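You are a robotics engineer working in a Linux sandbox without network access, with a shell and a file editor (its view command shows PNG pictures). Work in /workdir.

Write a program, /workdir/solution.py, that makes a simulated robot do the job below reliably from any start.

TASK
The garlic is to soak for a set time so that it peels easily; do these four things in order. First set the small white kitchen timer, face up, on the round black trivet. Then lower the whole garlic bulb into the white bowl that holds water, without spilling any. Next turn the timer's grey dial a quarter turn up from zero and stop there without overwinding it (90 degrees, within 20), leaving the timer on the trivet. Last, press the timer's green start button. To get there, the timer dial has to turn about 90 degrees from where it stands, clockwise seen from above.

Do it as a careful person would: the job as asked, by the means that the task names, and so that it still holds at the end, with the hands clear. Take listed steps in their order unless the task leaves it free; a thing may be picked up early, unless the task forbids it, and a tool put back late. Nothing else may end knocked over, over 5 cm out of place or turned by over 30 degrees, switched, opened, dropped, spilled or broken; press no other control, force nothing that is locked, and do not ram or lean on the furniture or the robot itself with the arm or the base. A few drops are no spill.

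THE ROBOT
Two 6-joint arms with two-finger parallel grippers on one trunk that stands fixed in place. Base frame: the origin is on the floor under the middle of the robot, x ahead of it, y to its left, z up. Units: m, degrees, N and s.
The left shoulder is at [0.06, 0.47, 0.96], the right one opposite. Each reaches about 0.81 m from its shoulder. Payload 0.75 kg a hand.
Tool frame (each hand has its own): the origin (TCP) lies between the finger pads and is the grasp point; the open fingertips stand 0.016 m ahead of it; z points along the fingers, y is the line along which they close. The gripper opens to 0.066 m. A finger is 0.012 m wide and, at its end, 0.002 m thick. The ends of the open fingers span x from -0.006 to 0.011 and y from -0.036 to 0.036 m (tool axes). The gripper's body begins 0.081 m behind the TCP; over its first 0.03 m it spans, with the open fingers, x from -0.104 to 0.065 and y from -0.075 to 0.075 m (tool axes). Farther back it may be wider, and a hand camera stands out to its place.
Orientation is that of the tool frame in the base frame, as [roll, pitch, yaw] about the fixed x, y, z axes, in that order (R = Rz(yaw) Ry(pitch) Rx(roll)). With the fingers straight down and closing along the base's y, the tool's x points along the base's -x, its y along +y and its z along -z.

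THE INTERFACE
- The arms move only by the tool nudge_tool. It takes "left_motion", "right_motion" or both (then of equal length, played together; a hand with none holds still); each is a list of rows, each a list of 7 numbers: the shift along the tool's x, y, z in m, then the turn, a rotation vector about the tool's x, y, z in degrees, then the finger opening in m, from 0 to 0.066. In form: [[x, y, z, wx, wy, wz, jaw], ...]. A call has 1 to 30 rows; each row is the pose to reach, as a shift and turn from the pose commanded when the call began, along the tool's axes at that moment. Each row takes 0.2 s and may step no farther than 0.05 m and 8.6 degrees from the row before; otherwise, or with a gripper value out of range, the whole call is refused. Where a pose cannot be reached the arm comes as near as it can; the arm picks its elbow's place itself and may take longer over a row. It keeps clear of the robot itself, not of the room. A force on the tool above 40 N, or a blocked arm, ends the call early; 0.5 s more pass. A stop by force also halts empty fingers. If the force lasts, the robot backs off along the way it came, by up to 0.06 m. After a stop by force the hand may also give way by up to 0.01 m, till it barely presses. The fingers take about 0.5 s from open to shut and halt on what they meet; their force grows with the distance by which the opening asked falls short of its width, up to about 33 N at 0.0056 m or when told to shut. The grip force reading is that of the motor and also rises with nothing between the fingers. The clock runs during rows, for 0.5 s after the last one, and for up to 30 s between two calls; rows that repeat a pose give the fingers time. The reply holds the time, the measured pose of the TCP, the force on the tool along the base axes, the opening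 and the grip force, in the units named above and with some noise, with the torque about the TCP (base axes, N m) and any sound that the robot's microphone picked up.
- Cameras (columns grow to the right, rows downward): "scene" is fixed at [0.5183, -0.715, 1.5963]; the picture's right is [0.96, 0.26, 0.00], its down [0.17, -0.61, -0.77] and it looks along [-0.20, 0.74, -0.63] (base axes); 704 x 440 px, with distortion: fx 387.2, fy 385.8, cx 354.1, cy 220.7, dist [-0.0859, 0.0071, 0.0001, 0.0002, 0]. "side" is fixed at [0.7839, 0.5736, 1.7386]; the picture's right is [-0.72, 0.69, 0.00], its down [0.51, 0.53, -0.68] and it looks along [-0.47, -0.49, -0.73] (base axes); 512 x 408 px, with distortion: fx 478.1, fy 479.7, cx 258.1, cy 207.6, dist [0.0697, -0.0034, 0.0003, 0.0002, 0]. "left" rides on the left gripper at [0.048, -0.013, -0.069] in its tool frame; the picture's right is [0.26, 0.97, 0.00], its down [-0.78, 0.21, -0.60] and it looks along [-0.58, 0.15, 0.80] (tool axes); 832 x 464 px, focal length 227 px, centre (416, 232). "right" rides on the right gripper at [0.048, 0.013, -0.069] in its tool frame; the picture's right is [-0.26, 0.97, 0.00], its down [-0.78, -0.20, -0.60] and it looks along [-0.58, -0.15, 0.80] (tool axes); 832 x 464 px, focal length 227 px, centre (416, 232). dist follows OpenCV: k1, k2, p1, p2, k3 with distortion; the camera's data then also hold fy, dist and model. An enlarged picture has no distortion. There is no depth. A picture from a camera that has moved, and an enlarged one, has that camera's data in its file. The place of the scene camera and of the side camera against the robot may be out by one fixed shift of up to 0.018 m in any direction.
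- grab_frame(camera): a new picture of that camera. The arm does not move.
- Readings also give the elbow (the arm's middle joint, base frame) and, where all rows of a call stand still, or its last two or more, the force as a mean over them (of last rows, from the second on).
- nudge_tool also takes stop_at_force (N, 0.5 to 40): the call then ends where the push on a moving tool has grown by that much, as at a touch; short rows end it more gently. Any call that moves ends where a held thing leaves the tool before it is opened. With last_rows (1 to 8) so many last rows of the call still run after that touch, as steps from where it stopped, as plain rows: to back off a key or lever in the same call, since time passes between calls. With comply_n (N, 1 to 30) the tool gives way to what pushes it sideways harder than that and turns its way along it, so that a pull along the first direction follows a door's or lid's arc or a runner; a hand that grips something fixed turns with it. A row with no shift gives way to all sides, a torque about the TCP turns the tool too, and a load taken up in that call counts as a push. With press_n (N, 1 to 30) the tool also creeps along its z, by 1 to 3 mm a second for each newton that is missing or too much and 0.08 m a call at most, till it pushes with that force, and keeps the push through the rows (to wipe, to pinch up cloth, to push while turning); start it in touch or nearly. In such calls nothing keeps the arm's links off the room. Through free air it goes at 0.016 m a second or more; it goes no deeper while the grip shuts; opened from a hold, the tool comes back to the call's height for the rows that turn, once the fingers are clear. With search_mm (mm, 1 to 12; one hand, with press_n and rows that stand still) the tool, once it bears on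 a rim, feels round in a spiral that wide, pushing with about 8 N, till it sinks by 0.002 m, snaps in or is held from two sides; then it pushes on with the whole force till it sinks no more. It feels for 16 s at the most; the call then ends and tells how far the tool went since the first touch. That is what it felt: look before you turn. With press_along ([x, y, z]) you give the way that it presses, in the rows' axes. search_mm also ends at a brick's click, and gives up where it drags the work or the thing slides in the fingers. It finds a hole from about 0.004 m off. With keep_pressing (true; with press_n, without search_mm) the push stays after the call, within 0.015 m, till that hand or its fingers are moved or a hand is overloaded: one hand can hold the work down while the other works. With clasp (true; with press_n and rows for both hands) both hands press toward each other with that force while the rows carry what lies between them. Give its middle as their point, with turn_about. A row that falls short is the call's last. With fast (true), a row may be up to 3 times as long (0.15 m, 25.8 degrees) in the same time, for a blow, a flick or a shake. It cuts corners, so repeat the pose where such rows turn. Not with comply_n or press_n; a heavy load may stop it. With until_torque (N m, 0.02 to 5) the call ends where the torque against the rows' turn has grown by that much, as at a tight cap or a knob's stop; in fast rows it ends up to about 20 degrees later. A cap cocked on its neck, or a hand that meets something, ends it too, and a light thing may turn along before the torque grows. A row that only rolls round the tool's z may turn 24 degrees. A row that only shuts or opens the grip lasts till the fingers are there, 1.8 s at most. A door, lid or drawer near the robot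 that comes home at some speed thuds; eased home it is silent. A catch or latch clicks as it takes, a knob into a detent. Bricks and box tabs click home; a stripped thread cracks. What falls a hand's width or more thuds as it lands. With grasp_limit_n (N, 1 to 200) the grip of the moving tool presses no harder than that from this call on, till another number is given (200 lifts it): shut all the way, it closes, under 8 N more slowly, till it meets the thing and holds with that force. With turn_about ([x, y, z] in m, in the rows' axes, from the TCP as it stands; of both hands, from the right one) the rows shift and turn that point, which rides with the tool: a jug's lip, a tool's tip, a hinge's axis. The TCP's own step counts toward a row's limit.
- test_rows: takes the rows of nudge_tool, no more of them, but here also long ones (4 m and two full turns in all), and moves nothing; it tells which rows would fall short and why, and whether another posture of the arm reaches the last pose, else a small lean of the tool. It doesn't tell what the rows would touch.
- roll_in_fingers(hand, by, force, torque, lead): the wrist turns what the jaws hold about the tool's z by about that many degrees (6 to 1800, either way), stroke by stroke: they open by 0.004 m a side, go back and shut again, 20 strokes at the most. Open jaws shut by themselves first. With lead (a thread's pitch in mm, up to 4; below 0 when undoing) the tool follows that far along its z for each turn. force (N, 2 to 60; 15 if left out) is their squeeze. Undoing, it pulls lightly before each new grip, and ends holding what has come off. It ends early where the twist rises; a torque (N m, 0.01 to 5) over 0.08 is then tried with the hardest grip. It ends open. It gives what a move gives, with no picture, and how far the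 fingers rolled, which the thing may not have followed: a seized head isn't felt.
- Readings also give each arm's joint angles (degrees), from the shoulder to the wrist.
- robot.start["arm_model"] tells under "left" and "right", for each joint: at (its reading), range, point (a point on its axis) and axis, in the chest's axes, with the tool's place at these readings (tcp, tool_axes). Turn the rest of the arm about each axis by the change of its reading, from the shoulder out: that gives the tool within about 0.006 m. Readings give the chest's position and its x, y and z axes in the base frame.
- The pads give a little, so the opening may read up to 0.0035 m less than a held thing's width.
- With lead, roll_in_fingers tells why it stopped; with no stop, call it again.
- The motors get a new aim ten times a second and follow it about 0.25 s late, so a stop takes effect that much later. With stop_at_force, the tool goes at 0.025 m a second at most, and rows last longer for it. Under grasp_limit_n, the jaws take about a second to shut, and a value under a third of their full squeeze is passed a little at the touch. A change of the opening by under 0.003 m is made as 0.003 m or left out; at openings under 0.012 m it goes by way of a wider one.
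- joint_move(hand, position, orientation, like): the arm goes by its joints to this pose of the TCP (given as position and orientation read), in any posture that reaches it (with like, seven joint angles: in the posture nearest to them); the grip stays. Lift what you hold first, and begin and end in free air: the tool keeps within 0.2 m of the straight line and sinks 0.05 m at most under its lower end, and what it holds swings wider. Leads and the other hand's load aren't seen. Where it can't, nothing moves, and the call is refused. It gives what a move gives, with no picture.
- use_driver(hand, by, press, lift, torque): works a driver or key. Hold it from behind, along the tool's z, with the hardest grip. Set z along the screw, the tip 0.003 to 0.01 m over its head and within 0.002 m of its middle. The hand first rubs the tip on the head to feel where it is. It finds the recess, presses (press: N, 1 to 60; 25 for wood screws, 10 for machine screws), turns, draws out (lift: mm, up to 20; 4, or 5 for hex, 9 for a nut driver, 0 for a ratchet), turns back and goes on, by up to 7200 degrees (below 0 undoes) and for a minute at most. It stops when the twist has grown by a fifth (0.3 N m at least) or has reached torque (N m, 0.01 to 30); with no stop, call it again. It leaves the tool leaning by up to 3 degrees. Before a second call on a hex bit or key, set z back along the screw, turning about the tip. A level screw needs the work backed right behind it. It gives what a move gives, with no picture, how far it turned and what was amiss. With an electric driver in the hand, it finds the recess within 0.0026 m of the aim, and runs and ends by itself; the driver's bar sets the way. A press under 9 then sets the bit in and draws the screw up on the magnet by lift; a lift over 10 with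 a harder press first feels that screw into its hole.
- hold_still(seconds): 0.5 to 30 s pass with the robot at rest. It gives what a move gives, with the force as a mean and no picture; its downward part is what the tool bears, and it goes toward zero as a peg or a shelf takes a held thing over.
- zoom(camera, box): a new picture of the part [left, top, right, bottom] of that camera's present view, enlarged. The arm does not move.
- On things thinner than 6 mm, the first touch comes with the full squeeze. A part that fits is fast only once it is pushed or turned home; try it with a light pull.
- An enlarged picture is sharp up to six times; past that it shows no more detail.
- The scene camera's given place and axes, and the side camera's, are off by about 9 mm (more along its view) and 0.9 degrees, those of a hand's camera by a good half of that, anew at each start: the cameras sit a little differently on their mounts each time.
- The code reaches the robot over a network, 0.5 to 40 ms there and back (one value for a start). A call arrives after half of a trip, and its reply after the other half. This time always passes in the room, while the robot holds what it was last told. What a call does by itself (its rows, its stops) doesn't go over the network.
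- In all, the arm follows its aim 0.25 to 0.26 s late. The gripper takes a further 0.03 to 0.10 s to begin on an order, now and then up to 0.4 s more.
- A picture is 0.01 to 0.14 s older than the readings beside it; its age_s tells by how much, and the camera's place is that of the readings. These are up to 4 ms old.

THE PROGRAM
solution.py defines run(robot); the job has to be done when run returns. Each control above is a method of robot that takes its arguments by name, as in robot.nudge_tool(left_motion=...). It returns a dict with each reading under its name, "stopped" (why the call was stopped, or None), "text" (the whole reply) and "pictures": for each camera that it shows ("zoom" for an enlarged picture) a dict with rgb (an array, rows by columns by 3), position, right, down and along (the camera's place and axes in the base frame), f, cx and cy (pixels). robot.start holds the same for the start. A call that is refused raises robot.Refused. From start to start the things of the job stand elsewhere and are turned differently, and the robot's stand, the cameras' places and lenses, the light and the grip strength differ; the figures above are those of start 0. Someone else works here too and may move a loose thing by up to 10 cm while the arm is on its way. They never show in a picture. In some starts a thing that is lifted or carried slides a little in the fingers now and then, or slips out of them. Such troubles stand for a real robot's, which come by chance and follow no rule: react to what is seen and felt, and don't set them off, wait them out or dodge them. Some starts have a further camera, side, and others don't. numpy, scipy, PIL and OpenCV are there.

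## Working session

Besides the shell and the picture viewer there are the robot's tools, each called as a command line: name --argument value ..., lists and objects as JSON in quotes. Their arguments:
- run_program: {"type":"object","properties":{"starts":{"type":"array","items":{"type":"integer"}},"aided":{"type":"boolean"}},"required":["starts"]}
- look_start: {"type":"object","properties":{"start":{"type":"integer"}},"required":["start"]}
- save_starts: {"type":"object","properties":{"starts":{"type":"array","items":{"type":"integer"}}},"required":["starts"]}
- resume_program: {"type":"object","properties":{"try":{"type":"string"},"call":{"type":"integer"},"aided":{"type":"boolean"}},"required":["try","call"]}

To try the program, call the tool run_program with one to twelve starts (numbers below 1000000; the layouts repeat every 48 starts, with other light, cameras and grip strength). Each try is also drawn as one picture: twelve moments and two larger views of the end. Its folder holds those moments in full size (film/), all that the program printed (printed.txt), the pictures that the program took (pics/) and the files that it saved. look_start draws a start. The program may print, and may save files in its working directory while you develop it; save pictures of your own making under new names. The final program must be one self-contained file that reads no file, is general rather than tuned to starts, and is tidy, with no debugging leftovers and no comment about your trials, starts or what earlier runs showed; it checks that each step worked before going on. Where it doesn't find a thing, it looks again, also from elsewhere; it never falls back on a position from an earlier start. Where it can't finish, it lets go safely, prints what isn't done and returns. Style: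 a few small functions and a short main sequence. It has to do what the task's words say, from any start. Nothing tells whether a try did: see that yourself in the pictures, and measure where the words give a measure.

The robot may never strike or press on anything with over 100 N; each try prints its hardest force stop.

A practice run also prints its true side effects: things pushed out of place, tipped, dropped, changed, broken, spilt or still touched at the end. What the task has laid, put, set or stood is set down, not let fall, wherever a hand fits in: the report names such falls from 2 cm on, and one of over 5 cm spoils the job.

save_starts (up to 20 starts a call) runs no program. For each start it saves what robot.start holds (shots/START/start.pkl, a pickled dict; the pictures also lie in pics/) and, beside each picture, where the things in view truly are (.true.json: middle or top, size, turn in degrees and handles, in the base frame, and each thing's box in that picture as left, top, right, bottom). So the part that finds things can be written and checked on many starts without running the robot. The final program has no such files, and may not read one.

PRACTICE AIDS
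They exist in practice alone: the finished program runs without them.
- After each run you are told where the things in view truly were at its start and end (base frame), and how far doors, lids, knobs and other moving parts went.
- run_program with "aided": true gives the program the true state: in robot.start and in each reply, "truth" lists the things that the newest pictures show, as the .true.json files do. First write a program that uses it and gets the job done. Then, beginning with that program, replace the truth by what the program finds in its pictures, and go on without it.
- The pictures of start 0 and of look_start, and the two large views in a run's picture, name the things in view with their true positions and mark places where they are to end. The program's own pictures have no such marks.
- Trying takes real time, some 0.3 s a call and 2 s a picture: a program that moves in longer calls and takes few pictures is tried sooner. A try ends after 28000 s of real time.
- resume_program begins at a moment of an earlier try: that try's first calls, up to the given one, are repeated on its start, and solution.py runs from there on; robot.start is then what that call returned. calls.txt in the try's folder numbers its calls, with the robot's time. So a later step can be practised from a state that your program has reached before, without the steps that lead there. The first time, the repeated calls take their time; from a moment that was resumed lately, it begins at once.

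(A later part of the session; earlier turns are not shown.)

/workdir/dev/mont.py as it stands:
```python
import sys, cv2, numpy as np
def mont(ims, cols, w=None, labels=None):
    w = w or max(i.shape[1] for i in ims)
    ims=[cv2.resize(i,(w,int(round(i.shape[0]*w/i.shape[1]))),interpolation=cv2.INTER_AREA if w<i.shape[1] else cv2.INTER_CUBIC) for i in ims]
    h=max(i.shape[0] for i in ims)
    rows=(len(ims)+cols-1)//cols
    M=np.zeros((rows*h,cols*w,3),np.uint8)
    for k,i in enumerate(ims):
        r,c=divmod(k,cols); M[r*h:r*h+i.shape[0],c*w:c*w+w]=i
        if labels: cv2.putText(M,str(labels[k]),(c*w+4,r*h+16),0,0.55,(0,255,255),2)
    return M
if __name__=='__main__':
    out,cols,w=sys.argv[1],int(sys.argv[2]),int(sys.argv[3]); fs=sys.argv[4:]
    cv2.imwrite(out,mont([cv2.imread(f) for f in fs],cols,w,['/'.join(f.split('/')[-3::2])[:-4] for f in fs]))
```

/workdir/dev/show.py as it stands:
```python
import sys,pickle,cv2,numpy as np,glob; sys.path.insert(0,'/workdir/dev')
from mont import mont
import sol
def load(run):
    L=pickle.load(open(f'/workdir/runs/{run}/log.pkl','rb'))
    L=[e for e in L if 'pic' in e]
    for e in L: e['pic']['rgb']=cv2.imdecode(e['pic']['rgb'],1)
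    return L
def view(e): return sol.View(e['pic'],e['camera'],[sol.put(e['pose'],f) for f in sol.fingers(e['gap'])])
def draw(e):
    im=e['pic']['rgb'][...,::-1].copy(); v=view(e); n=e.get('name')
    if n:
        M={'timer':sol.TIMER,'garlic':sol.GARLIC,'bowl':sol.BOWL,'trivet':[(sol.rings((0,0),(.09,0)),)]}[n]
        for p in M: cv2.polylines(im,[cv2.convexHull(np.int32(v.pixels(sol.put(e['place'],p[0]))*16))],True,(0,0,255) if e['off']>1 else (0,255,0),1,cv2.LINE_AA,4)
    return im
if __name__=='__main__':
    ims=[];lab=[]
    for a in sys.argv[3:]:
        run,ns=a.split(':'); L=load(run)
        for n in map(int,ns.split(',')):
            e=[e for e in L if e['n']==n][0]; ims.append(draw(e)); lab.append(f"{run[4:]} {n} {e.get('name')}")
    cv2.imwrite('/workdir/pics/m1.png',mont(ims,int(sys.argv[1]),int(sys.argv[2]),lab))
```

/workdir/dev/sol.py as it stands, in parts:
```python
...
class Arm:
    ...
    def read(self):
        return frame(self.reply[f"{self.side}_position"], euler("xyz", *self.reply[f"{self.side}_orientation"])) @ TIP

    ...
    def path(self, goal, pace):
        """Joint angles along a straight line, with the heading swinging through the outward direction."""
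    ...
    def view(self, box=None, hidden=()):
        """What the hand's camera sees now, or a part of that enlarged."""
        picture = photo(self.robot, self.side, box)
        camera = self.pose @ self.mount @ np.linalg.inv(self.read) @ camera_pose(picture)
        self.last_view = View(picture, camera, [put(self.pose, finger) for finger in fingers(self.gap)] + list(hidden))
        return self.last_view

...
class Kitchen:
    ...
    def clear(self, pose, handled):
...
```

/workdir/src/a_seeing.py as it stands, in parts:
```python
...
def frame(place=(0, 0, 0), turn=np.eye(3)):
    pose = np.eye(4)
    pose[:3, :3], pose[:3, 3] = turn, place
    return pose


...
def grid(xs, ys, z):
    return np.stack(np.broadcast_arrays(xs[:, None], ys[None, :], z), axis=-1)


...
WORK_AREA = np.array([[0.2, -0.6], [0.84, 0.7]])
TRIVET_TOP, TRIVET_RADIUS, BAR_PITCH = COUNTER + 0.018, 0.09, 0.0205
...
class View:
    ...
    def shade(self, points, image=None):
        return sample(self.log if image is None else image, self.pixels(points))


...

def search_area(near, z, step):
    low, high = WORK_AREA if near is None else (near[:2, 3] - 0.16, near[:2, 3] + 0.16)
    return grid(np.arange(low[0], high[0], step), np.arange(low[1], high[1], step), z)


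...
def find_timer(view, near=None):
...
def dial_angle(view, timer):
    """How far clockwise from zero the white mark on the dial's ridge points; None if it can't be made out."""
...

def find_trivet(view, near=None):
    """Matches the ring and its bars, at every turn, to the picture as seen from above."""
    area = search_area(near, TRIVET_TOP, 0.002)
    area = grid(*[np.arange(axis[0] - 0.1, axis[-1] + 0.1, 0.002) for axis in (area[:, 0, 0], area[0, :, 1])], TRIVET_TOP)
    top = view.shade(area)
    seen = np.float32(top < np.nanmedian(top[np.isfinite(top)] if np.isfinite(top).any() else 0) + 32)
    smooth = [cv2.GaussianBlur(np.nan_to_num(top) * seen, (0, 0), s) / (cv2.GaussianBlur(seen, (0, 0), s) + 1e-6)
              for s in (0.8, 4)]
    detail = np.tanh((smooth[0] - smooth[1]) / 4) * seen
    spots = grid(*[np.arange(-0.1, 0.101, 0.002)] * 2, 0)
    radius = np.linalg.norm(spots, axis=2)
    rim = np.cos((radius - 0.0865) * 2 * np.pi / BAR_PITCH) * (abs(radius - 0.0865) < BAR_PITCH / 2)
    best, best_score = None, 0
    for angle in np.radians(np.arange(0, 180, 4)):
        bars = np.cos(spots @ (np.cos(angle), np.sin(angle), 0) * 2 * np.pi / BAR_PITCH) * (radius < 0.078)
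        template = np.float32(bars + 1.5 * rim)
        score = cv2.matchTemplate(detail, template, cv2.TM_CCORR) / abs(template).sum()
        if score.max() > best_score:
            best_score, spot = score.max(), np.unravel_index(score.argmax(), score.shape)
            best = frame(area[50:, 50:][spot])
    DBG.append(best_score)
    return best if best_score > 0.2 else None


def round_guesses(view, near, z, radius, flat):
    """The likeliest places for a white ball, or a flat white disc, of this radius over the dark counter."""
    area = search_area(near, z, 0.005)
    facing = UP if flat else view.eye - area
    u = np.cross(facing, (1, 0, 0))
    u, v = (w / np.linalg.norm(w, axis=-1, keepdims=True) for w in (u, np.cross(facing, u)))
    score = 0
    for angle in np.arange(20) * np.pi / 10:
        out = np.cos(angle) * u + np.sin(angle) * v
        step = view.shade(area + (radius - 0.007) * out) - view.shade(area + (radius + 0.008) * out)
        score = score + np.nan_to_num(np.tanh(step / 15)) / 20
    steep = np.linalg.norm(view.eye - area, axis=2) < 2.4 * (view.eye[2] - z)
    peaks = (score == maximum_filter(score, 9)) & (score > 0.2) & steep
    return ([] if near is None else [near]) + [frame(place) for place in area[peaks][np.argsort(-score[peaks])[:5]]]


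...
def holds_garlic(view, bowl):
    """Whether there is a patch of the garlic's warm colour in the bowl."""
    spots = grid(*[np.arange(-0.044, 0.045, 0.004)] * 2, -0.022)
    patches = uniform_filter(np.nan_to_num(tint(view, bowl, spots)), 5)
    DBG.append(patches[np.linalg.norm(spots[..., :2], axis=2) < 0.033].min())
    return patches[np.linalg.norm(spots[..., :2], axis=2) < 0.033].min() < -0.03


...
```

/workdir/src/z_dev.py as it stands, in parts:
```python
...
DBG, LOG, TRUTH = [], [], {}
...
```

```bash
cd /workdir && sed -n '9,34p;62,80p' runs/015_start17/trace.txt | cut -c1-135; echo; grep -n "look t\|grip\|[0-9] 9$" runs/015_start10/trace.txt | sed -n '1,50p' | cut -c1-135
```

```text
  7 l move [ 356  194 1092] sw0 ln16 err [-2.1 -2.2  2. ] 0.9 F [-10.  10.  -8.] gap 65.9 s0.487 
  8 l look trivet off 24.1 [404 146 938] tilt 0.0 true-err [ 7.9 10. ]  [0.71]
  9 l move [ 300  470 1180] sw0 ln-0 err [ 0.4 -1.7 -1.7] 1.1 F [-10.  -2. -14.] gap 65.9 s0.499 
 10 r move [ 342 -116 1066] sw0 ln16 err [ 1.3 -0.9 -0.3] 0.8 F [-10. -12.  -7.] gap 65.9 s0.507 
 11 r look timer off 31.1 [ 374 -122  942] tilt 0.1 yaw -97 true-err [-2.4 -3.9] -4.0 wr [-2.6 -0.2 -0.6] []
 12 r move [ 350 -148 1066] sw0 ln16 err [-1.2  0.5  0.8] 0.7 F [10. 13.  7.] gap 65.9 s0.490 
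 13 r look timer off 2.2 [ 376 -121  942] tilt 0.1 yaw -97 true-err [-0.3 -2.7] -3.9 wr [-2.5 -0.4 -0.8] []
 14 r look timer off 0.2 [ 376 -121  942] tilt 0.2 yaw -97 true-err [-0.2 -2.5] -3.8 wr [-2.5 -0.4 -0.9] []
    dial 0.1 {'now': 0.0}
 15 r move [ 300 -470 1180] sw0 ln-0 err [-0.   0.5  0.9] 0.9 F [ -9.   1. -12.] gap 65.9 s0.500 
 16 l move [ 362  -82 1002] sw-36 ln48 err [-3.3 -0.4  2.2] 1.0 F [-16.  18.  -5.] gap 65.9 s0.544 
 17 l look timer off 4.7 [ 372 -120  934] tilt 0.1 yaw -93 true-err [-4.  -2.3] 0.3 wr [-2.2 -1.7  0.2] []
 18 l move [355 -97 964] sw-30 ln48 err [-0.2 -0.1  3. ] 0.5 F [ 5. -4.  6.] gap 65.9 s0.539 
 19 l look timer off 1.2 [ 371 -121  935] tilt 0.1 yaw -93 true-err [-5.1 -2.8] 0.1 wr [-2.2 -1.6  0.2] []
 20 l grip 46 -> 46.1 0.1N
 21 l move [ 354 -103  951] sw-30 ln48 err [-1.   0.  -1.4] 0.3 F [-12.  17.  -2.] gap 46.1 s0.539 
 22 l move [ 354 -106  945] sw-30 ln48 err [ 0.1 -0.3 -0.5] 0.3 F [-12.  18.  -0.] gap 46.1 s0.540 
 23 l grip 0 -> 29.1 33.7N
 24 l move [ 355 -107  990] sw-30 ln48 err [0.2 1.7 0.4] 0.0 F [ -2.   1. -10.] gap 29.1 s0.552 
 25 l move [386 160 990] sw-47 ln48 err [ 0.  -2.4  1.4] 0.5 F [15. -8. -1.] gap 29.1 s0.411 
 26 l move [386 160 979] sw-47 ln48 err [ 1.1 -0.3 -1.5] 0.2 F [ 2. -2.  6.] gap 29.1 s0.405 
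 27 l move [386 160 969] sw-47 ln48 err [-0.   1.6 -4.2] 0.7 F [ 2. -1.  5.] gap 29.1 s0.401 2
 28 l move [386 162 965] sw-46 ln47 err [-0.1  0.1 -0.3] 0.1 F [ 2. -1.  5.] gap 29.1 s0.401 0
 29 l grip 47 -> 47.4 0.0N
 30 l move [ 386  189 1028] sw-49 ln48 err [-1.4 -0.1  1.6] 0.4 F [ -1.  -0. -10.] gap 47.4 s0.419 
 31 l grip 66 -> 65.9 0.0N
 57 l move [ 396  537 1015] sw0 ln18 err [-1.4  0.  -0.1] 0.2 F [  1.  -2. -11.] gap 65.9 s0.383 
 58 l move [ 359  531 1127] sw0 ln16 err [ 0.3  2.2 -0.1] 0.7 F [ 0. -0. -9.] gap 65.9 s0.451 
 59 l look bowl off 1.4 [398 541 989] tilt 0.2 true-err [-2.5  4.7] wr [-2.8 -0.3  1.7] [[1.0, 1.0]]
    holds True [-0.05900000035762787]
 60 l move [ 372  167 1092] sw0 ln16 err [-2.4  0.4  5.7] 0.8 F [-10.  12. -12.] gap 65.9 s0.511 
 61 l look trivet off 4.5 [400 138 938] tilt 0.0 true-err [3.9 2. ]  [0.49]
 62 l move [ 387  174 1084] sw0 ln16 err [ 0.1 -1.1 -1. ] 0.4 F [ 1. -3.  8.] gap 65.9 s0.508 
 63 l look timer off 0.8 [414 152 960] tilt 0.1 yaw -90 true-err [3.6 2.1] 1.2 wr [-2.2 -0.2 -0.2] []
 64 l look timer off 0.2 [414 152 960] tilt 0.2 yaw -90 true-err [3.8 2.1] 1.4 wr [-2.2 -0.2 -0.4] []
    dial 1.9 {'now': 0.0}
 65 l move [ 396  166 1026] sw41 ln0 err [-0.  -1.1  1.7] 0.1 F [-16.  13.  -9.] gap 65.9 s0.538 
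 66 l look timer off 0.3 [412 150 960] tilt 0.5 yaw -92 true-err [2.1 0.3] -1.4 wr [-3.1 -0.2  2.5] []
 67 l move [395 165 990] sw38 ln0 err [ 1.6  1.4 -0.4] 0.4 F [ 5. -4.  7.] gap 65.9 s0.519 
 68 l look timer off 8.5 [404 153 960] tilt 0.1 yaw -92 true-err [ 9.9 -1.4] -2.1 wr [-3.2 -0.3  2.6] []
 69 l grip 22 -> 22.4 0.1N
 70 l move [386 167 973] sw39 ln-0 err [-0.  -0.1  1.8] 0.3 F [ 16. -15.   4.] gap 22.4 s0.505 
 71 l move [386 167 966] sw39 ln-0 err [-1.  -1.8 -1.3] 0.5 F [-3.  2.  3.] gap 22.4 s0.501 
 72 l move [386 167 966] sw39 ln-0 err [-0.2  1.4 -0.4] 0.4 F [ 12. -12.  -0.] gap 22.4 s0.501 
 73 l grip 0 -> 0.0 23.7N

11:  8 r look trivet off 54.4 [556  14 938] tilt 0.0 true-err [ 1.  14.1]  [0.58]
14: 11 l look trivet off 22.1 [534  16 938] tilt 0.0 true-err [-21.   16.1]  [0.26]
17: 14 r look timer off 55.8 [ 596 -210  946] tilt 0.1 yaw -81 true-err [-1.7  2.8] 0.8 wr [0.2 1.9 0.1] []
19: 16 r look timer off 0.6 [ 596 -210  948] tilt 0.1 yaw -81 true-err [-1.6  3.4] 0.8 wr [0.2 1.8 0. ] []
20: 17 r look timer off 0.3 [ 597 -209  947] tilt 0.2 yaw -81 true-err [-1.3  3.6] 0.6 wr [0.2 1.8 0.1] []
23: 19 r look timer off 7.9 [ 592 -203  947] tilt 0.3 yaw -81 true-err [-6.4  9.7] 0.9 wr [ 0.3  1.8 -0. ] []
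25: 21 r look timer off 0.4 [ 591 -203  947] tilt 0.2 yaw -81 true-err [-6.6 10.1] 0.9 wr [0.3 1.8 0. ] []
26: 22 r grip 22 -> 22.0 0.1N
29: 25 r grip 0 -> 6.2 29.3N
35: 31 r grip 24 -> 24.2 0.1N
37: 33 r grip 66 -> 66.0 0.0N
40: 36 l look trivet off 10.2 [536  26 938] tilt 0.0 true-err [-19.   25.1]  [0.2]
42: 38 l look timer off 6.8 [524   5 955] tilt 0.1 yaw 1 true-err [4.2 5.8] 0.8 wr [ 0.1 -2.8  0.1] []
43: 39 l look timer off 0.1 [524   5 955] tilt 0.1 yaw 1 true-err [4.3 5.6] 0.8 wr [ 0.1 -2.9  0. ] []
65: 59 l grip 66 -> 66.0 0.0N
68: 62 l grip 0 -> 55.0 16.8N
76: 70 l grip 66 -> 66.0 0.1N
82: 75 l look trivet off 22.6 [552  10 938] tilt 0.0 true-err [-3.   9.1]  [0.31]
84: 77 l look timer off 1.7 [523   5 955] tilt 0.5 yaw -0 true-err [2.8 5.6] -0.1 wr [-0.7 -2.4  1. ] []
85: 78 l look timer off 0.1 [523   5 955] tilt 0.6 yaw 0 true-err [2.9 5.6] 0.0 wr [-0.6 -2.5  0.9] []
89: 81 r look timer off 6.4 [518   0 962] tilt 0.4 yaw 1 true-err [-2.1  1.1] 1.3 wr [0.2 1.9 0.5] []
91: 83 r look timer off 0.4 [517   0 962] tilt 0.5 yaw 1 true-err [-2.5  1. ] 1.1 wr [0.3 2.  0.5] []
92: 84 r grip 22 -> 22.7 0.1N
95: 87 r grip 0 -> 6.2 28.8N
96: 88 r move [503 -18 971] sw42 ln56 err [0.6 0.1 0.6] 0.3 F [10.  5. 21.] gap 6.2 s0.524 9
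97: 89 r move [503 -18 972] sw-44 ln57 err [-4.4  6.5  1.9] 1.2 F [-4. -8. 12.] gap 6.2 s0.532 9
99: 91 r grip 24 -> 24.2 0.0N
101: 93 r grip 66 -> 65.8 0.0N
104: 96 l look trivet off 4.5 [554   6 938] tilt 0.0 true-err [-3.   7.1]  [0.31]
107: 99 r look timer off 1.9 [518   2 968] tilt 0.4 yaw -5 true-err [-4.5  5.7] 1.0 wr [0.3 2.  0.5] []
108:100 r look timer off 0.3 [519   2 967] tilt 0.4 yaw -5 true-err [-4.2  5.8] 1.1 wr [0.3 2.  0.5] []
111:102 r look timer off 5.2 [516   6 965] tilt 0.3 yaw -5 true-err [-7.3  9.9] 1.1 wr [0.3 1.9 0.4] []
113:104 r look timer off 0.4 [515   6 964] tilt 0.2 yaw -5 true-err [-7.7 10.1] 1.3 wr [0.3 1.9 0.5] []
114:105 r grip 22 -> 22.9 0.0N
118:109 r grip 0 -> 6.2 28.9N
124:115 r grip 24 -> 24.2 0.1N
126:117 r grip 66 -> 66.0 0.0N
128:119 r look trivet off 5.7 [558  10 938] tilt 0.0 true-err [ 0.  11.1]  [0.42]
130:121 r look timer off 2.6 [540  -5 967] tilt 0.3 yaw 39 true-err [-5.1  5.8] 1.0 wr [0.3 1.9 0.4] []
131:122 r look timer off 0.4 [540  -5 967] tilt 0.2 yaw 39 true-err [-4.7  6.1] 1.1 wr [0.4 1.8 0.2] []
135:125 l look timer off 7.8 [548  -5 954] tilt 0.2 yaw 38 true-err [3.  5.8] -0.1 wr [-0.6 -2.4  0.8] []
137:127 l look timer off 3.3 [551  -6 952] tilt 0.1 yaw 38 true-err [6.3 5.2] 0.3 wr [-0.4 -2.5  0.6] []
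139:129 l look timer off 0.8 [552  -6 952] tilt 0.1 yaw 39 true-err [7.1 5.2] 0.7 wr [-0.2 -2.6  0.2] []
140:130 l grip 0 -> 0.0 22.7N
146:135 l grip 66 -> 65.6 0.0N
```

```bash
cd /workdir && python3 - <<'E'
p='src/a_seeing.py'; s=open(p).read()
a=s.index("def find_trivet"); b=s.index("def round_guesses")
s=s[:a]+'''def trivet_matches(view, area):
    """Matches the ring and its bars, at every turn, to this area as seen from above. Gives scores and places."""
    top = view.shade(area)
    seen = np.float32(top < np.nanmedian(top) + 32)
    fine, coarse = (cv2.GaussianBlur(np.nan_to_num(top) * seen, (0, 0), s) / (cv2.GaussianBlur(seen, (0, 0), s) + 1e-6)
                    for s in (0.8, 4))
    detail = np.tanh((fine - coarse) / 4) * seen
    spots = grid(*[np.arange(-0.1, 0.101, 0.002)] * 2, 0)
    radius = np.linalg.norm(spots, axis=2)
    rim = np.cos((radius - 0.0865) * 2 * np.pi / BAR_PITCH) * (abs(radius - 0.0865) < BAR_PITCH / 2)
    for angle in np.radians(np.arange(0, 180, 4)):
        bars = np.cos(spots @ (np.cos(angle), np.sin(angle), 0) * 2 * np.pi / BAR_PITCH) * (radius < 0.078)
        template = np.float32(bars + 1.5 * rim)
        score = cv2.matchTemplate(detail, template, cv2.TM_CCORR) / abs(template).sum()
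        yield score.max(), area[50:, 50:][np.unravel_index(score.argmax(), score.shape)]


def find_trivet(view, near=None):
    heights = TRIVET_TOP + (np.zeros(1) if near is None else np.arange(-0.009, 0.01, 0.003))
    matches = (match for z in heights for match in trivet_matches(view, search_area(near, z, 0.002, margin=0.1)))
    score, place = max(matches, key=lambda match: match[0])
    DBG.append(score)
    return frame(place) if score > 0.2 else None


'''+s[b:]
s=s.replace('''def search_area(near, z, step):
    low, high = WORK_AREA if near is None else (near[:2, 3] - 0.16, near[:2, 3] + 0.16)
    return grid(np.arange(low[0], high[0], step), np.arange(low[1], high[1], step), z)''','''def search_area(near, z, step, margin=0):
    low, high = WORK_AREA if near is None else (near[:2, 3] - 0.14, near[:2, 3] + 0.14)
    return grid(*[np.arange(low[axis] - margin, high[axis] + margin, step) for axis in (0, 1)], z)''')
s=s.replace("< 0.033].min() < -0.03","< 0.033].min() < -0.015")
open(p,'w').write(s)
E
python3 dev/build.py dev/sol.py; cat > dev/t15.py <<'E'
import sys,time; sys.path.insert(0,'dev')
from show import *; from sol import *
sol.DBG=[]; np.set_printoptions(precision=0,suppress=True,linewidth=200)
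D=[]
for run in sorted(glob.glob('runs/015*'))+['runs/012_start24','runs/012_start1']:
    run=run[5:]; out=[]
    for e in load(run):
        if e.get('name')=='trivet':
            sol.DBG.clear(); t=time.time(); P=find_trivet(view(e),e['places']['trivet']); c=np.r_[e['truth']['trivet']['centre'][:2],TRIVET_TOP]
            out.append(f"{e['side'][0]}{(e['place'][:3,3]-c)[:2]*1000}>{None if P is None else (P[:3,3]-c)*1000}{sol.DBG[0]:.2f}")
        if e.get('name')=='timer' and e['pic']['f']>300 and 'timer dial' in e['truth']: D.append(e)
    print(run[4:],*out[:5],round(time.time()-t,1))
np.set_printoptions(precision=1)
for h in(.0145,.015,.0155,.016,.0165,.017):
    sol.RIDGE_TOP=h; err=np.array([(dial_angle(view(e),find_timer(view(e),e['place'])) or 0)-e['truth']['timer dial']['now'] for e in D]); print(h,len(err),err.mean().round(1),err.std().round(1),abs(err).max().round(1))
E
python3 dev/t15.py
```

```text
start10 r[ 1. 14.]>[1. 8. 9.]0.78 l[-21.  16.]>[-3. 12. -9.]0.53 l[-19.  25.]>[-1. 11. -9.]0.32 l[-3.  9.]>[ 5.  3. -9.]0.57 l[-3.  7.]>[ 5.  3. -9.]0.55 0.4
start15 l[ 2. -0.]>[ 4. -0. -3.]0.83 l[-1.  2.]>[ 1. -0. -6.]0.57 l[-1. -0.]>[ 1. -2. -3.]0.58 l[-0. -1.]>[-0. -1.  0.]0.56 0.2
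start17 l[ 8. 10.]>[10.  8. -6.]0.78 l[8. 0.]>[8. 0. 0.]0.49 l[4. 2.]>[ 4.  2. -3.]0.53 l[2. 2.]>[ 4.  0. -6.]0.56 l[2. 0.]>[ 2.  0. -3.]0.56 0.2
start3 r[  3. -10.]>[ 9. -4. -9.]0.73 r[ 1. -2.]>[ 3.  0. -3.]0.61 r[ 1. -2.]>[ 3.  0. -3.]0.58 r[ 1. -1.]>[ 3.  1. -3.]0.58 0.2
start33 r[6. 8.]>[2. 6. 6.]0.77 r[-0.  6.]>[-0.  6.  0.]0.83 r[-1.  6.]>[-1.  6.  0.]0.55 r[1. 6.]>[1. 6. 0.]0.55 r[2. 7.]>[-0.  5.  3.]0.56 0.2
start4 r[ -5. -11.]>[-1. -9. -9.]0.70 r[ -5. -15.]>[ 1. -9. -9.]0.79 r[ 1. -7.]>[ 5. -5. -6.]0.58 r[ 1. -5.]>[ 5. -3. -6.]0.57 r[ 1. -3.]>[ 5. -1. -6.]0.52 0.2
start5 r[6. 6.]>[0. 6. 6.]0.76 r[2. 4.]>[0. 2. 3.]0.54 r[2. 4.]>[0. 4. 3.]0.53 r[2. 4.]>[0. 2. 3.]0.52 r[3. 5.]>[3. 5. 0.]0.52 0.3
start6 r[7. 8.]>[5. 6. 3.]0.80 r[-0. 10.]>[-0. 10.  0.]0.52 r[-0. 10.]>[-2.  8.  3.]0.53 r[ 2. 10.]>[ 2. 10.  0.]0.55 0.2
start24 r[5. 3.]>[ 7.  5. -3.]0.73 r[1. 3.]>[ 3.  3. -3.]0.51 r[1. 3.]>[ 3.  5. -3.]0.54 r[-1.  5.]>[ 1.  5. -3.]0.55 0.2
start1 l[-9. -7.]>[-7. -7. -3.]0.79 l[-4.  2.]>[-2.  0. -3.]0.54 l[-4.  0.]>[-2.  0. -3.]0.54 l[-1.  2.]>[ 1.  2. -3.]0.55 0.2
0.0145 44 0.7 7.7 13.3
0.015 44 0.5 5.8 10.3
0.0155 44 0.3 4.0 7.8
0.016 44 0.2 2.5 5.1
0.0165 44 3.8 23.8 159.7
0.017 44 7.5 33.3 160.8
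```

```bash
cd /workdir; ls; wc -l src/*; cat src/a_seeing.py
```

```text
dev
pics
runs
shots
solution.py
src
src_old1
start0
  354 src/a_seeing.py
  237 src/b_arms.py
  122 src/c_job.py
  203 src/d_steps.py
   66 src/z_dev.py
  982 total
"""Sets the timer on the trivet, soaks the garlic, winds the dial a quarter turn and presses start.

The fixed cameras tell roughly where things are. The hand cameras, calibrated on the fingers, guide
the hands by fitting models of the things to their outlines. Lengths in m, angles in degrees.
"""
from contextlib import contextmanager, suppress
from itertools import product

import cv2
import numpy as np
from scipy.ndimage import maximum_filter, uniform_filter
from scipy.optimize import least_squares
from scipy.spatial.transform import Rotation


class Setback(Exception):
    """An attempt at a step has gone wrong."""


# ---------------------------------------------------------------- geometry

UP = np.array([0.0, 0.0, 1.0])


def frame(place=(0, 0, 0), turn=np.eye(3)):
    pose = np.eye(4)
    pose[:3, :3], pose[:3, 3] = turn, place
    return pose


def euler(order, *angles):
    return Rotation.from_euler(order, angles, degrees=True).as_matrix().reshape(3, 3)


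def level(place, heading=0):
    return frame(place, euler("Z", heading))


def put(pose, points):
    return points @ pose[:3, :3].T + pose[:3, 3]


def bearing(vector):
    return np.degrees(np.arctan2(vector[..., 1], vector[..., 0]))


def wrap(angle):
    return (angle + 180) % 360 - 180


def tilt(pose):
    return np.degrees(np.arccos(min(pose[2, 2], 1)))


def apart(a, b):
    """Horizontal distance between two poses."""
    return np.linalg.norm(a[:2, 3] - b[:2, 3])


def rings(centre, *profile, count=24):
    """Points round an upright axis, one ring for each (radius, height) of the profile."""
    a = np.arange(count) * 2 * np.pi / count
    return np.vstack([np.c_[centre[0] + r * np.cos(a), centre[1] + r * np.sin(a), np.full(count, z)]
                      for r, z in profile])


def grid(xs, ys, z):
    return np.stack(np.broadcast_arrays(xs[:, None], ys[None, :], z), axis=-1)


# ---------------------------------------------------------------- the things
# A model is a list of convex parts: (points, picture channel, +1 if brighter inside, edge samples).

COUNTER = 0.92
WORK_AREA = np.array([[0.2, -0.6], [0.84, 0.7]])
TRIVET_TOP, TRIVET_RADIUS, BAR_PITCH = COUNTER + 0.018, 0.09, 0.0205
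BOWL_RIM, BOWL_RADIUS, BOWL_DEPTH = COUNTER + 0.068, 0.075, 0.057
BOWL = [(rings((0, 0), *[(BOWL_RADIUS - 0.1 * d - 6.5 * d * d, -d) for d in np.arange(6) / 100], count=48), "grey", 1, 96)]
BOWL_WALL = rings((0, 0), (0.068, -0.004), count=60)
GARLIC_MIDDLE, GARLIC_RADIUS = COUNTER + 0.02, 0.0273
GARLIC = [(rings((0, 0), *[(GARLIC_RADIUS * np.cos(a), 0.0215 * np.sin(a)) for a in np.linspace(-1.4, 1.4, 11)]),
           "grey", 1, 60)]

# The timer's frame lies in the middle of its face, with y towards the display, where the dial points at zero.
TIMER_HEIGHT = 0.022
DIAL, DISC_TOP, RIDGE_TOP = np.array([-0.014, -0.018, 0]), 0.0046, 0.016
BUTTON = np.array([0.021, -0.02, 0.0046])
CASE = np.vstack([rings((x, y), (0.001, 0), (0.0046, -0.0016), (0.0062, -0.0054), (0.0062, -0.0166), (0.0046, -0.0204),
                        count=12) for x in (-0.0313, 0.0313) for y in (-0.0388, 0.0388)])
TIMER = [(CASE, "grey", 1, 120),
         (rings(BUTTON, (0.0075, 0), (0.0075, BUTTON[2])), "green", 1, 24),
         (rings(DIAL, (0.0159, 0), (0.0159, DISC_TOP)), "grey", -1, 40),
         (np.array([(x, y, 0) for x in (-0.0258, 0.0258) for y in (0.0152, 0.0369)]), "green", 1, 40)]

# A finger, from its tip back, as cross-sections: z, and the spans in x and y. The hand's frame lies between the tips.
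FINGER = [(0, (-0.0049, 0.005), (-0.0001, 0.0016)), (-0.028, (-0.0147, 0.0104), (0.0026, 0.0143)),
          (-0.061, (-0.03, 0.02), (0.003, 0.034)), (-0.096, (-0.064, 0.02), (0, 0.075))]
TIP = frame((0.0036, 0, 0.016))


def fingers(gap, sections=FINGER):
    return [np.array([(x, side * (gap / 2 + y), z) for z, xs, ys in sections for x in xs for y in ys])
            for side in (-1, 1)]


# ---------------------------------------------------------------- seeing

def photo(robot, camera, box=None):
    if box:
        return robot.zoom(camera=camera, box=box)["pictures"]["zoom"]
    return robot.grab_frame(camera=camera)["pictures"][camera]


def camera_pose(picture):
    return frame(picture["position"], np.transpose([picture[axis] for axis in ("right", "down", "along")]))


class View:
    """A picture with its camera. What the hand itself hides is blanked out."""

    def __init__(self, picture, camera=None, hidden=()):
        self.camera = camera_pose(picture) if camera is None else camera
        self.eye = self.camera[:3, 3]
        self.focal = np.array([picture["f"], picture.get("fy", picture["f"])])
        self.centre = np.array([picture["cx"], picture["cy"]]) - 0.5
        self.k1, self.k2 = picture.get("dist", (0, 0))[:2]
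        blank = np.zeros(picture["rgb"].shape[:2], np.uint8)
        for points in hidden:
            cv2.fillConvexPoly(blank, cv2.convexHull(np.int32(self.pixels(points))), 1)
        self.rgb = np.where(cv2.dilate(blank, np.ones((7, 7)))[..., None], np.nan, np.float32(picture["rgb"]))
        self.grey = self.rgb.mean(axis=2)
        self.log = 40 * np.log(self.grey + 10)
        self.green = self.rgb[..., 1] - self.rgb[..., ::2].mean(axis=2)

    def stretch(self, flat):
        r2 = np.minimum((flat ** 2).sum(axis=-1, keepdims=True), 2)
        return 1 + self.k1 * r2 + self.k2 * r2 ** 2

    def pixels(self, points):
        local = (points - self.eye) @ self.camera[:3, :3]
        flat = local[..., :2] / np.maximum(local[..., 2:], 0.005)
        return flat * self.stretch(flat) * self.focal + self.centre

    def at_height(self, pixel, z):
        flat = seen = (pixel - self.centre) / self.focal
        for _ in range(4):
            flat = seen / self.stretch(flat)
        ray = self.camera[:3, :3] @ np.append(flat, 1)
        return self.eye + ray * (z - self.eye[2]) / min(ray[2], -1e-3)

    def scale(self, point):
        """Pixels to the metre at a point."""
        return self.focal[0] / max((point - self.eye) @ self.camera[:3, 2], 0.03)

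    def shade(self, points, image=None):
        return sample(self.log if image is None else image, self.pixels(points))


def sample(image, pixels):
    flat = np.float32(pixels).reshape(len(pixels), -1, 2)
    values = cv2.remap(image, flat, None, cv2.INTER_LINEAR, borderValue=(np.nan,) * 3)
    return values.reshape(pixels.shape[:-1] + image.shape[2:])


def outline(view, points, pose, count):
    """Evenly spaced model points on a convex part's silhouette, and their outward normals in the picture."""
    pixels = view.pixels(put(pose, points))
    hull = cv2.convexHull(np.float32(pixels), returnPoints=False)[:, 0]
    hull = np.append(hull, hull[0])
    sides = np.diff(pixels[hull], axis=0)
    run = np.append(0, np.cumsum(np.linalg.norm(sides, axis=1) + 1e-9))
    spots = (np.arange(count) + 0.5) * run[-1] / count
    normals = sides @ [[0, -1], [1, 0]] / np.diff(run)[:, None]
    return (np.transpose([np.interp(spots, run, axis) for axis in points[hull].T]),
            normals[np.searchsorted(run, spots) - 1])


def edges(view, part, pose, reach):
    """A part's visible outline points, their normals, the edges found within reach, and which of these are clear."""
    points, channel, sign, count = part
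    points, normals = outline(view, points, pose, count)
    pixels = view.pixels(put(pose, points))
    steps = np.arange(-reach - 1, reach + 1.01, 0.5)
    across = pixels[:, None] + steps[:, None] * normals[:, None]
    along = (normals @ [[0, 1], [-1, 0]])[:, None]
    profile = sign * np.mean([sample(getattr(view, channel), across + k * along) for k in (-1, 0, 1)], axis=0)
    drop, steps = profile[:, :-4] - profile[:, 4:], steps[2:-2]
    seen = np.isfinite(drop[:, len(steps) // 2])
    drop = np.nan_to_num(drop)
    best = np.argmax(drop * (1 - 0.4 * (steps / reach) ** 2), axis=1)
    peak = drop[np.arange(count), best]
    weight = np.maximum(drop - 0.6 * peak[:, None], 0) * (abs(steps - steps[best, None]) <= 2) + 1e-9
    found = pixels + normals * (weight @ steps / weight.sum(axis=1))[:, None]
    clear = peak > max(1.5, 0.2 * np.percentile(peak, 85))
    return points[seen], normals[seen], found[seen], clear[seen]


def fit(view, model, guess, slack, search, tolerance):
    """Moves a model onto the picture's edges. Gives its pose, and for each part the shares seen and matched."""
    def moved(change):
        return guess @ frame(change[:3], Rotation.from_rotvec(change[3:]).as_matrix())

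    def misfit(change, points, normals, found):
        return ((view.pixels(put(moved(change), points)) - found) * normals).sum(axis=1)

    scale, change, prior = view.scale(guess[:3, 3]), np.zeros(6), 1 / np.square(slack)
    for reach in np.maximum(np.geomspace(search, tolerance, 8) * scale, 2):
        parts = [edges(view, part, moved(change), reach) for part in model]
        *match, clear = map(np.concatenate, zip(*parts))
        for _ in range(3):
            error = misfit(change, *match)
            slope = np.array([misfit(change + 1e-5 * unit, *match) - error for unit in np.eye(6)]) / 1e-5
            weighted = slope * clear / ((reach / 4) ** 2 + error ** 2)
            change -= np.linalg.solve(weighted @ slope.T + np.diag(prior), weighted @ error + prior * change)
    hits = [(abs(misfit(change, *match)) < reach / 2) & clear for *match, clear in parts]
    seen = np.array([len(hit) / part[3] for hit, part in zip(hits, model)])
    return moved(change), seen, np.array([hit.sum() / max(len(hit), 1) for hit in hits])


def search_area(near, z, step, margin=0):
    low, high = WORK_AREA if near is None else (near[:2, 3] - 0.14, near[:2, 3] + 0.14)
    return grid(*[np.arange(low[axis] - margin, high[axis] + margin, step) for axis in (0, 1)], z)


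def timer_guesses(view):
    """For each green spot of the button's size, the timer pose that best explains what surrounds it."""
    spots = grid(np.arange(-0.052, 0.053, 0.004), np.arange(-0.06, 0.061, 0.004), 0).reshape(-1, 3)
    white = (abs(spots[:, :2]) < (0.0375, 0.045)).all(axis=1) & (np.linalg.norm(spots - DIAL, axis=1) > 0.016)
    turns = [level((0, 0, 0), heading) @ frame(-BUTTON) for heading in range(0, 360, 6)]
    around = np.array([put(turn, spots) for turn in turns])
    green = view.rgb[..., 1] - view.rgb[..., ::2].max(axis=2) > 0.1 * view.grey + 4
    _, _, stats, middles = cv2.connectedComponentsWithStats(np.uint8(green))
    for area, middle in zip(stats[1:, 4], middles[1:]):
        for base in (COUNTER, TRIVET_TOP):
            button = view.at_height(middle, base + TIMER_HEIGHT + BUTTON[2])
            if 0.25 < area / (np.pi * (0.0075 * view.scale(button)) ** 2) < 3:
                shades = np.ma.masked_invalid(view.shade(button + around))
                shades -= shades.mean(axis=1, keepdims=True)
                likeness = ((shades * white).sum(axis=1) / (shades.std(axis=1) + 1)).filled(0) / white.sum()
                if likeness.max() > 0.4:
                    yield frame(button) @ turns[likeness.argmax()]


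def find_timer(view, near=None):
    best, best_score = None, 0
    for guess in [*timer_guesses(view)] + ([] if near is None else [near]):
        pose, seen, matched = fit(view, TIMER, guess, [0.015] * 3 + [0.08] * 3, 0.012, 0.0012)
        score = seen * matched @ [3, 1, 1, 1]
        if score > best_score and seen[0] > 0.25 and matched[0] > 0.6 and matched[1:].sum() > 1.3:
            best, best_score = pose, score
    return best


def dial_angle(view, timer):
    """How far clockwise from zero the white mark on the dial's ridge points; None if it can't be made out."""
    angles = np.arange(-30, 300)
    strips = grid(np.array([-0.0024, 0, 0.0024]), np.arange(0.005, 0.0135, 0.001), RIDGE_TOP)
    left, mark, right = view.shade(np.array([put(timer @ level(DIAL, -a), strips) for a in angles])).swapaxes(0, 1)
    contrast = np.nan_to_num(np.median(mark - np.maximum(left, right), axis=1))
    best = angles[contrast.argmax()]
    weight = np.maximum(contrast - contrast.max() / 2, 0) * (abs(angles - best) < 15)
    return weight @ angles / weight.sum() if contrast.max() > 4 else None


def trivet_matches(view, area):
    """Matches the ring and its bars, at every turn, to this area as seen from above. Gives scores and places."""
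    top = view.shade(area)
    seen = np.float32(top < np.nanmedian(top) + 32)
    fine, coarse = (cv2.GaussianBlur(np.nan_to_num(top) * seen, (0, 0), s) / (cv2.GaussianBlur(seen, (0, 0), s) + 1e-6)
                    for s in (0.8, 4))
    detail = np.tanh((fine - coarse) / 4) * seen
    spots = grid(*[np.arange(-0.1, 0.101, 0.002)] * 2, 0)
    radius = np.linalg.norm(spots, axis=2)
    rim = np.cos((radius - 0.0865) * 2 * np.pi / BAR_PITCH) * (abs(radius - 0.0865) < BAR_PITCH / 2)
    for angle in np.radians(np.arange(0, 180, 4)):
        bars = np.cos(spots @ (np.cos(angle), np.sin(angle), 0) * 2 * np.pi / BAR_PITCH) * (radius < 0.078)
        template = np.float32(bars + 1.5 * rim)
        score = cv2.matchTemplate(detail, template, cv2.TM_CCORR) / abs(template).sum()
        yield score.max(), area[50:, 50:][np.unravel_index(score.argmax(), score.shape)]


def find_trivet(view, near=None):
    heights = TRIVET_TOP + (np.zeros(1) if near is None else np.arange(-0.009, 0.01, 0.003))
    matches = (match for z in heights for match in trivet_matches(view, search_area(near, z, 0.002, margin=0.1)))
    score, place = max(matches, key=lambda match: match[0])
    DBG.append(score)
    return frame(place) if score > 0.2 else None


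def round_guesses(view, near, z, radius, flat):
    """The likeliest places for a white ball, or a flat white disc, of this radius over the dark counter."""
    area = search_area(near, z, 0.005)
    facing = UP if flat else view.eye - area
    u = np.cross(facing, (1, 0, 0))
    u, v = (w / np.linalg.norm(w, axis=-1, keepdims=True) for w in (u, np.cross(facing, u)))
    score = 0
    for angle in np.arange(20) * np.pi / 10:
        out = np.cos(angle) * u + np.sin(angle) * v
        step = view.shade(area + (radius - 0.007) * out) - view.shade(area + (radius + 0.008) * out)
        score = score + np.nan_to_num(np.tanh(step / 15)) / 20
    steep = np.linalg.norm(view.eye - area, axis=2) < 2.4 * (view.eye[2] - z)
    peaks = (score == maximum_filter(score, 9)) & (score > 0.2) & steep
    return ([] if near is None else [near]) + [frame(place) for place in area[peaks][np.argsort(-score[peaks])[:5]]]


def find_garlic(view, near=None):
    for guess in round_guesses(view, near, GARLIC_MIDDLE, GARLIC_RADIUS, flat=False):
        pose, seen, matched = fit(view, GARLIC, guess, [0.01, 0.01, 0.002] + [0.001] * 3, 0.012, 0.004)
        DBG.append((seen[0], matched[0]))
        if min(seen, matched) > (0.75 if guess is near else 0.85):
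            return pose
    return None


def tint(view, bowl, points):
    """How much bluer than the bowl's white wall the picture is at these points of the bowl."""
    colours = [view.shade(put(bowl, spots), view.rgb) + 1 for spots in (points, BOWL_WALL)]
    there, wall = [(colour[..., 2] - colour[..., 0]) / colour.mean(axis=-1) for colour in colours]
    return there - np.nanmedian(wall)


def find_bowl(view, near=None):
    """The bowl with water: a white rim on the dark counter, and a bluish ring inside it."""
    water, outside = rings((0, 0), (0.044, -0.028), count=60), rings((0, 0), (0.095, 0), count=60)
    for guess in round_guesses(view, near, BOWL_RIM, BOWL_RADIUS, flat=True):
        pose, seen, matched = fit(view, BOWL, guess, [0.01, 0.01, 0.004] + [0.03] * 3, 0.015, 0.003)
        DBG.append((seen[0], matched[0]))
        if seen > (0.6 if near is None else 0.2) and matched > 0.85 and abs(pose[2, 3] - BOWL_RIM) < 0.018:
            contrast = np.nanmedian(view.shade(put(pose, BOWL_WALL)) - view.shade(put(pose, outside)))
            if contrast > 15 and np.nanpercentile(tint(view, pose, water), 70) > 0.015:
                return pose
    return None


def holds_garlic(view, bowl):
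    """Whether there is a patch of the garlic's warm colour in the bowl."""
    spots = grid(*[np.arange(-0.044, 0.045, 0.004)] * 2, -0.022)
    patches = uniform_filter(np.nan_to_num(tint(view, bowl, spots)), 5)
    DBG.append(patches[np.linalg.norm(spots[..., :2], axis=2) < 0.033].min())
    return patches[np.linalg.norm(spots[..., :2], axis=2) < 0.033].min() < -0.015


def find_fingers(view, hand, gap):
    """Where the hand appears to be, going by its dark fingertips against a light background."""
    model = [(points, "log", -1, 60) for points in fingers(gap, FINGER[:2])]
    points, normals = map(np.vstack, zip(*[outline(view, part[0], hand, 40) for part in model]))
    steps = np.arange(-0.021, 0.0211, 0.0015)
    shifts = np.reshape([grid(steps, steps, z) for z in steps], (-1, 1, 3))
    pixels = view.pixels(put(hand, points + shifts))
    contrast = sample(view.log, pixels + 3 * normals) - sample(view.log, pixels - 3 * normals)
    guess = hand @ frame(shifts[np.nansum(np.tanh(contrast / 20), axis=1).argmax(), 0])
    pose, _, matched = fit(view, model, guess, [0.005] * 6, 0.0025, 0.0006)
    DBG.append(matched)
    return pose if matched.min() > 0.53 else None
```

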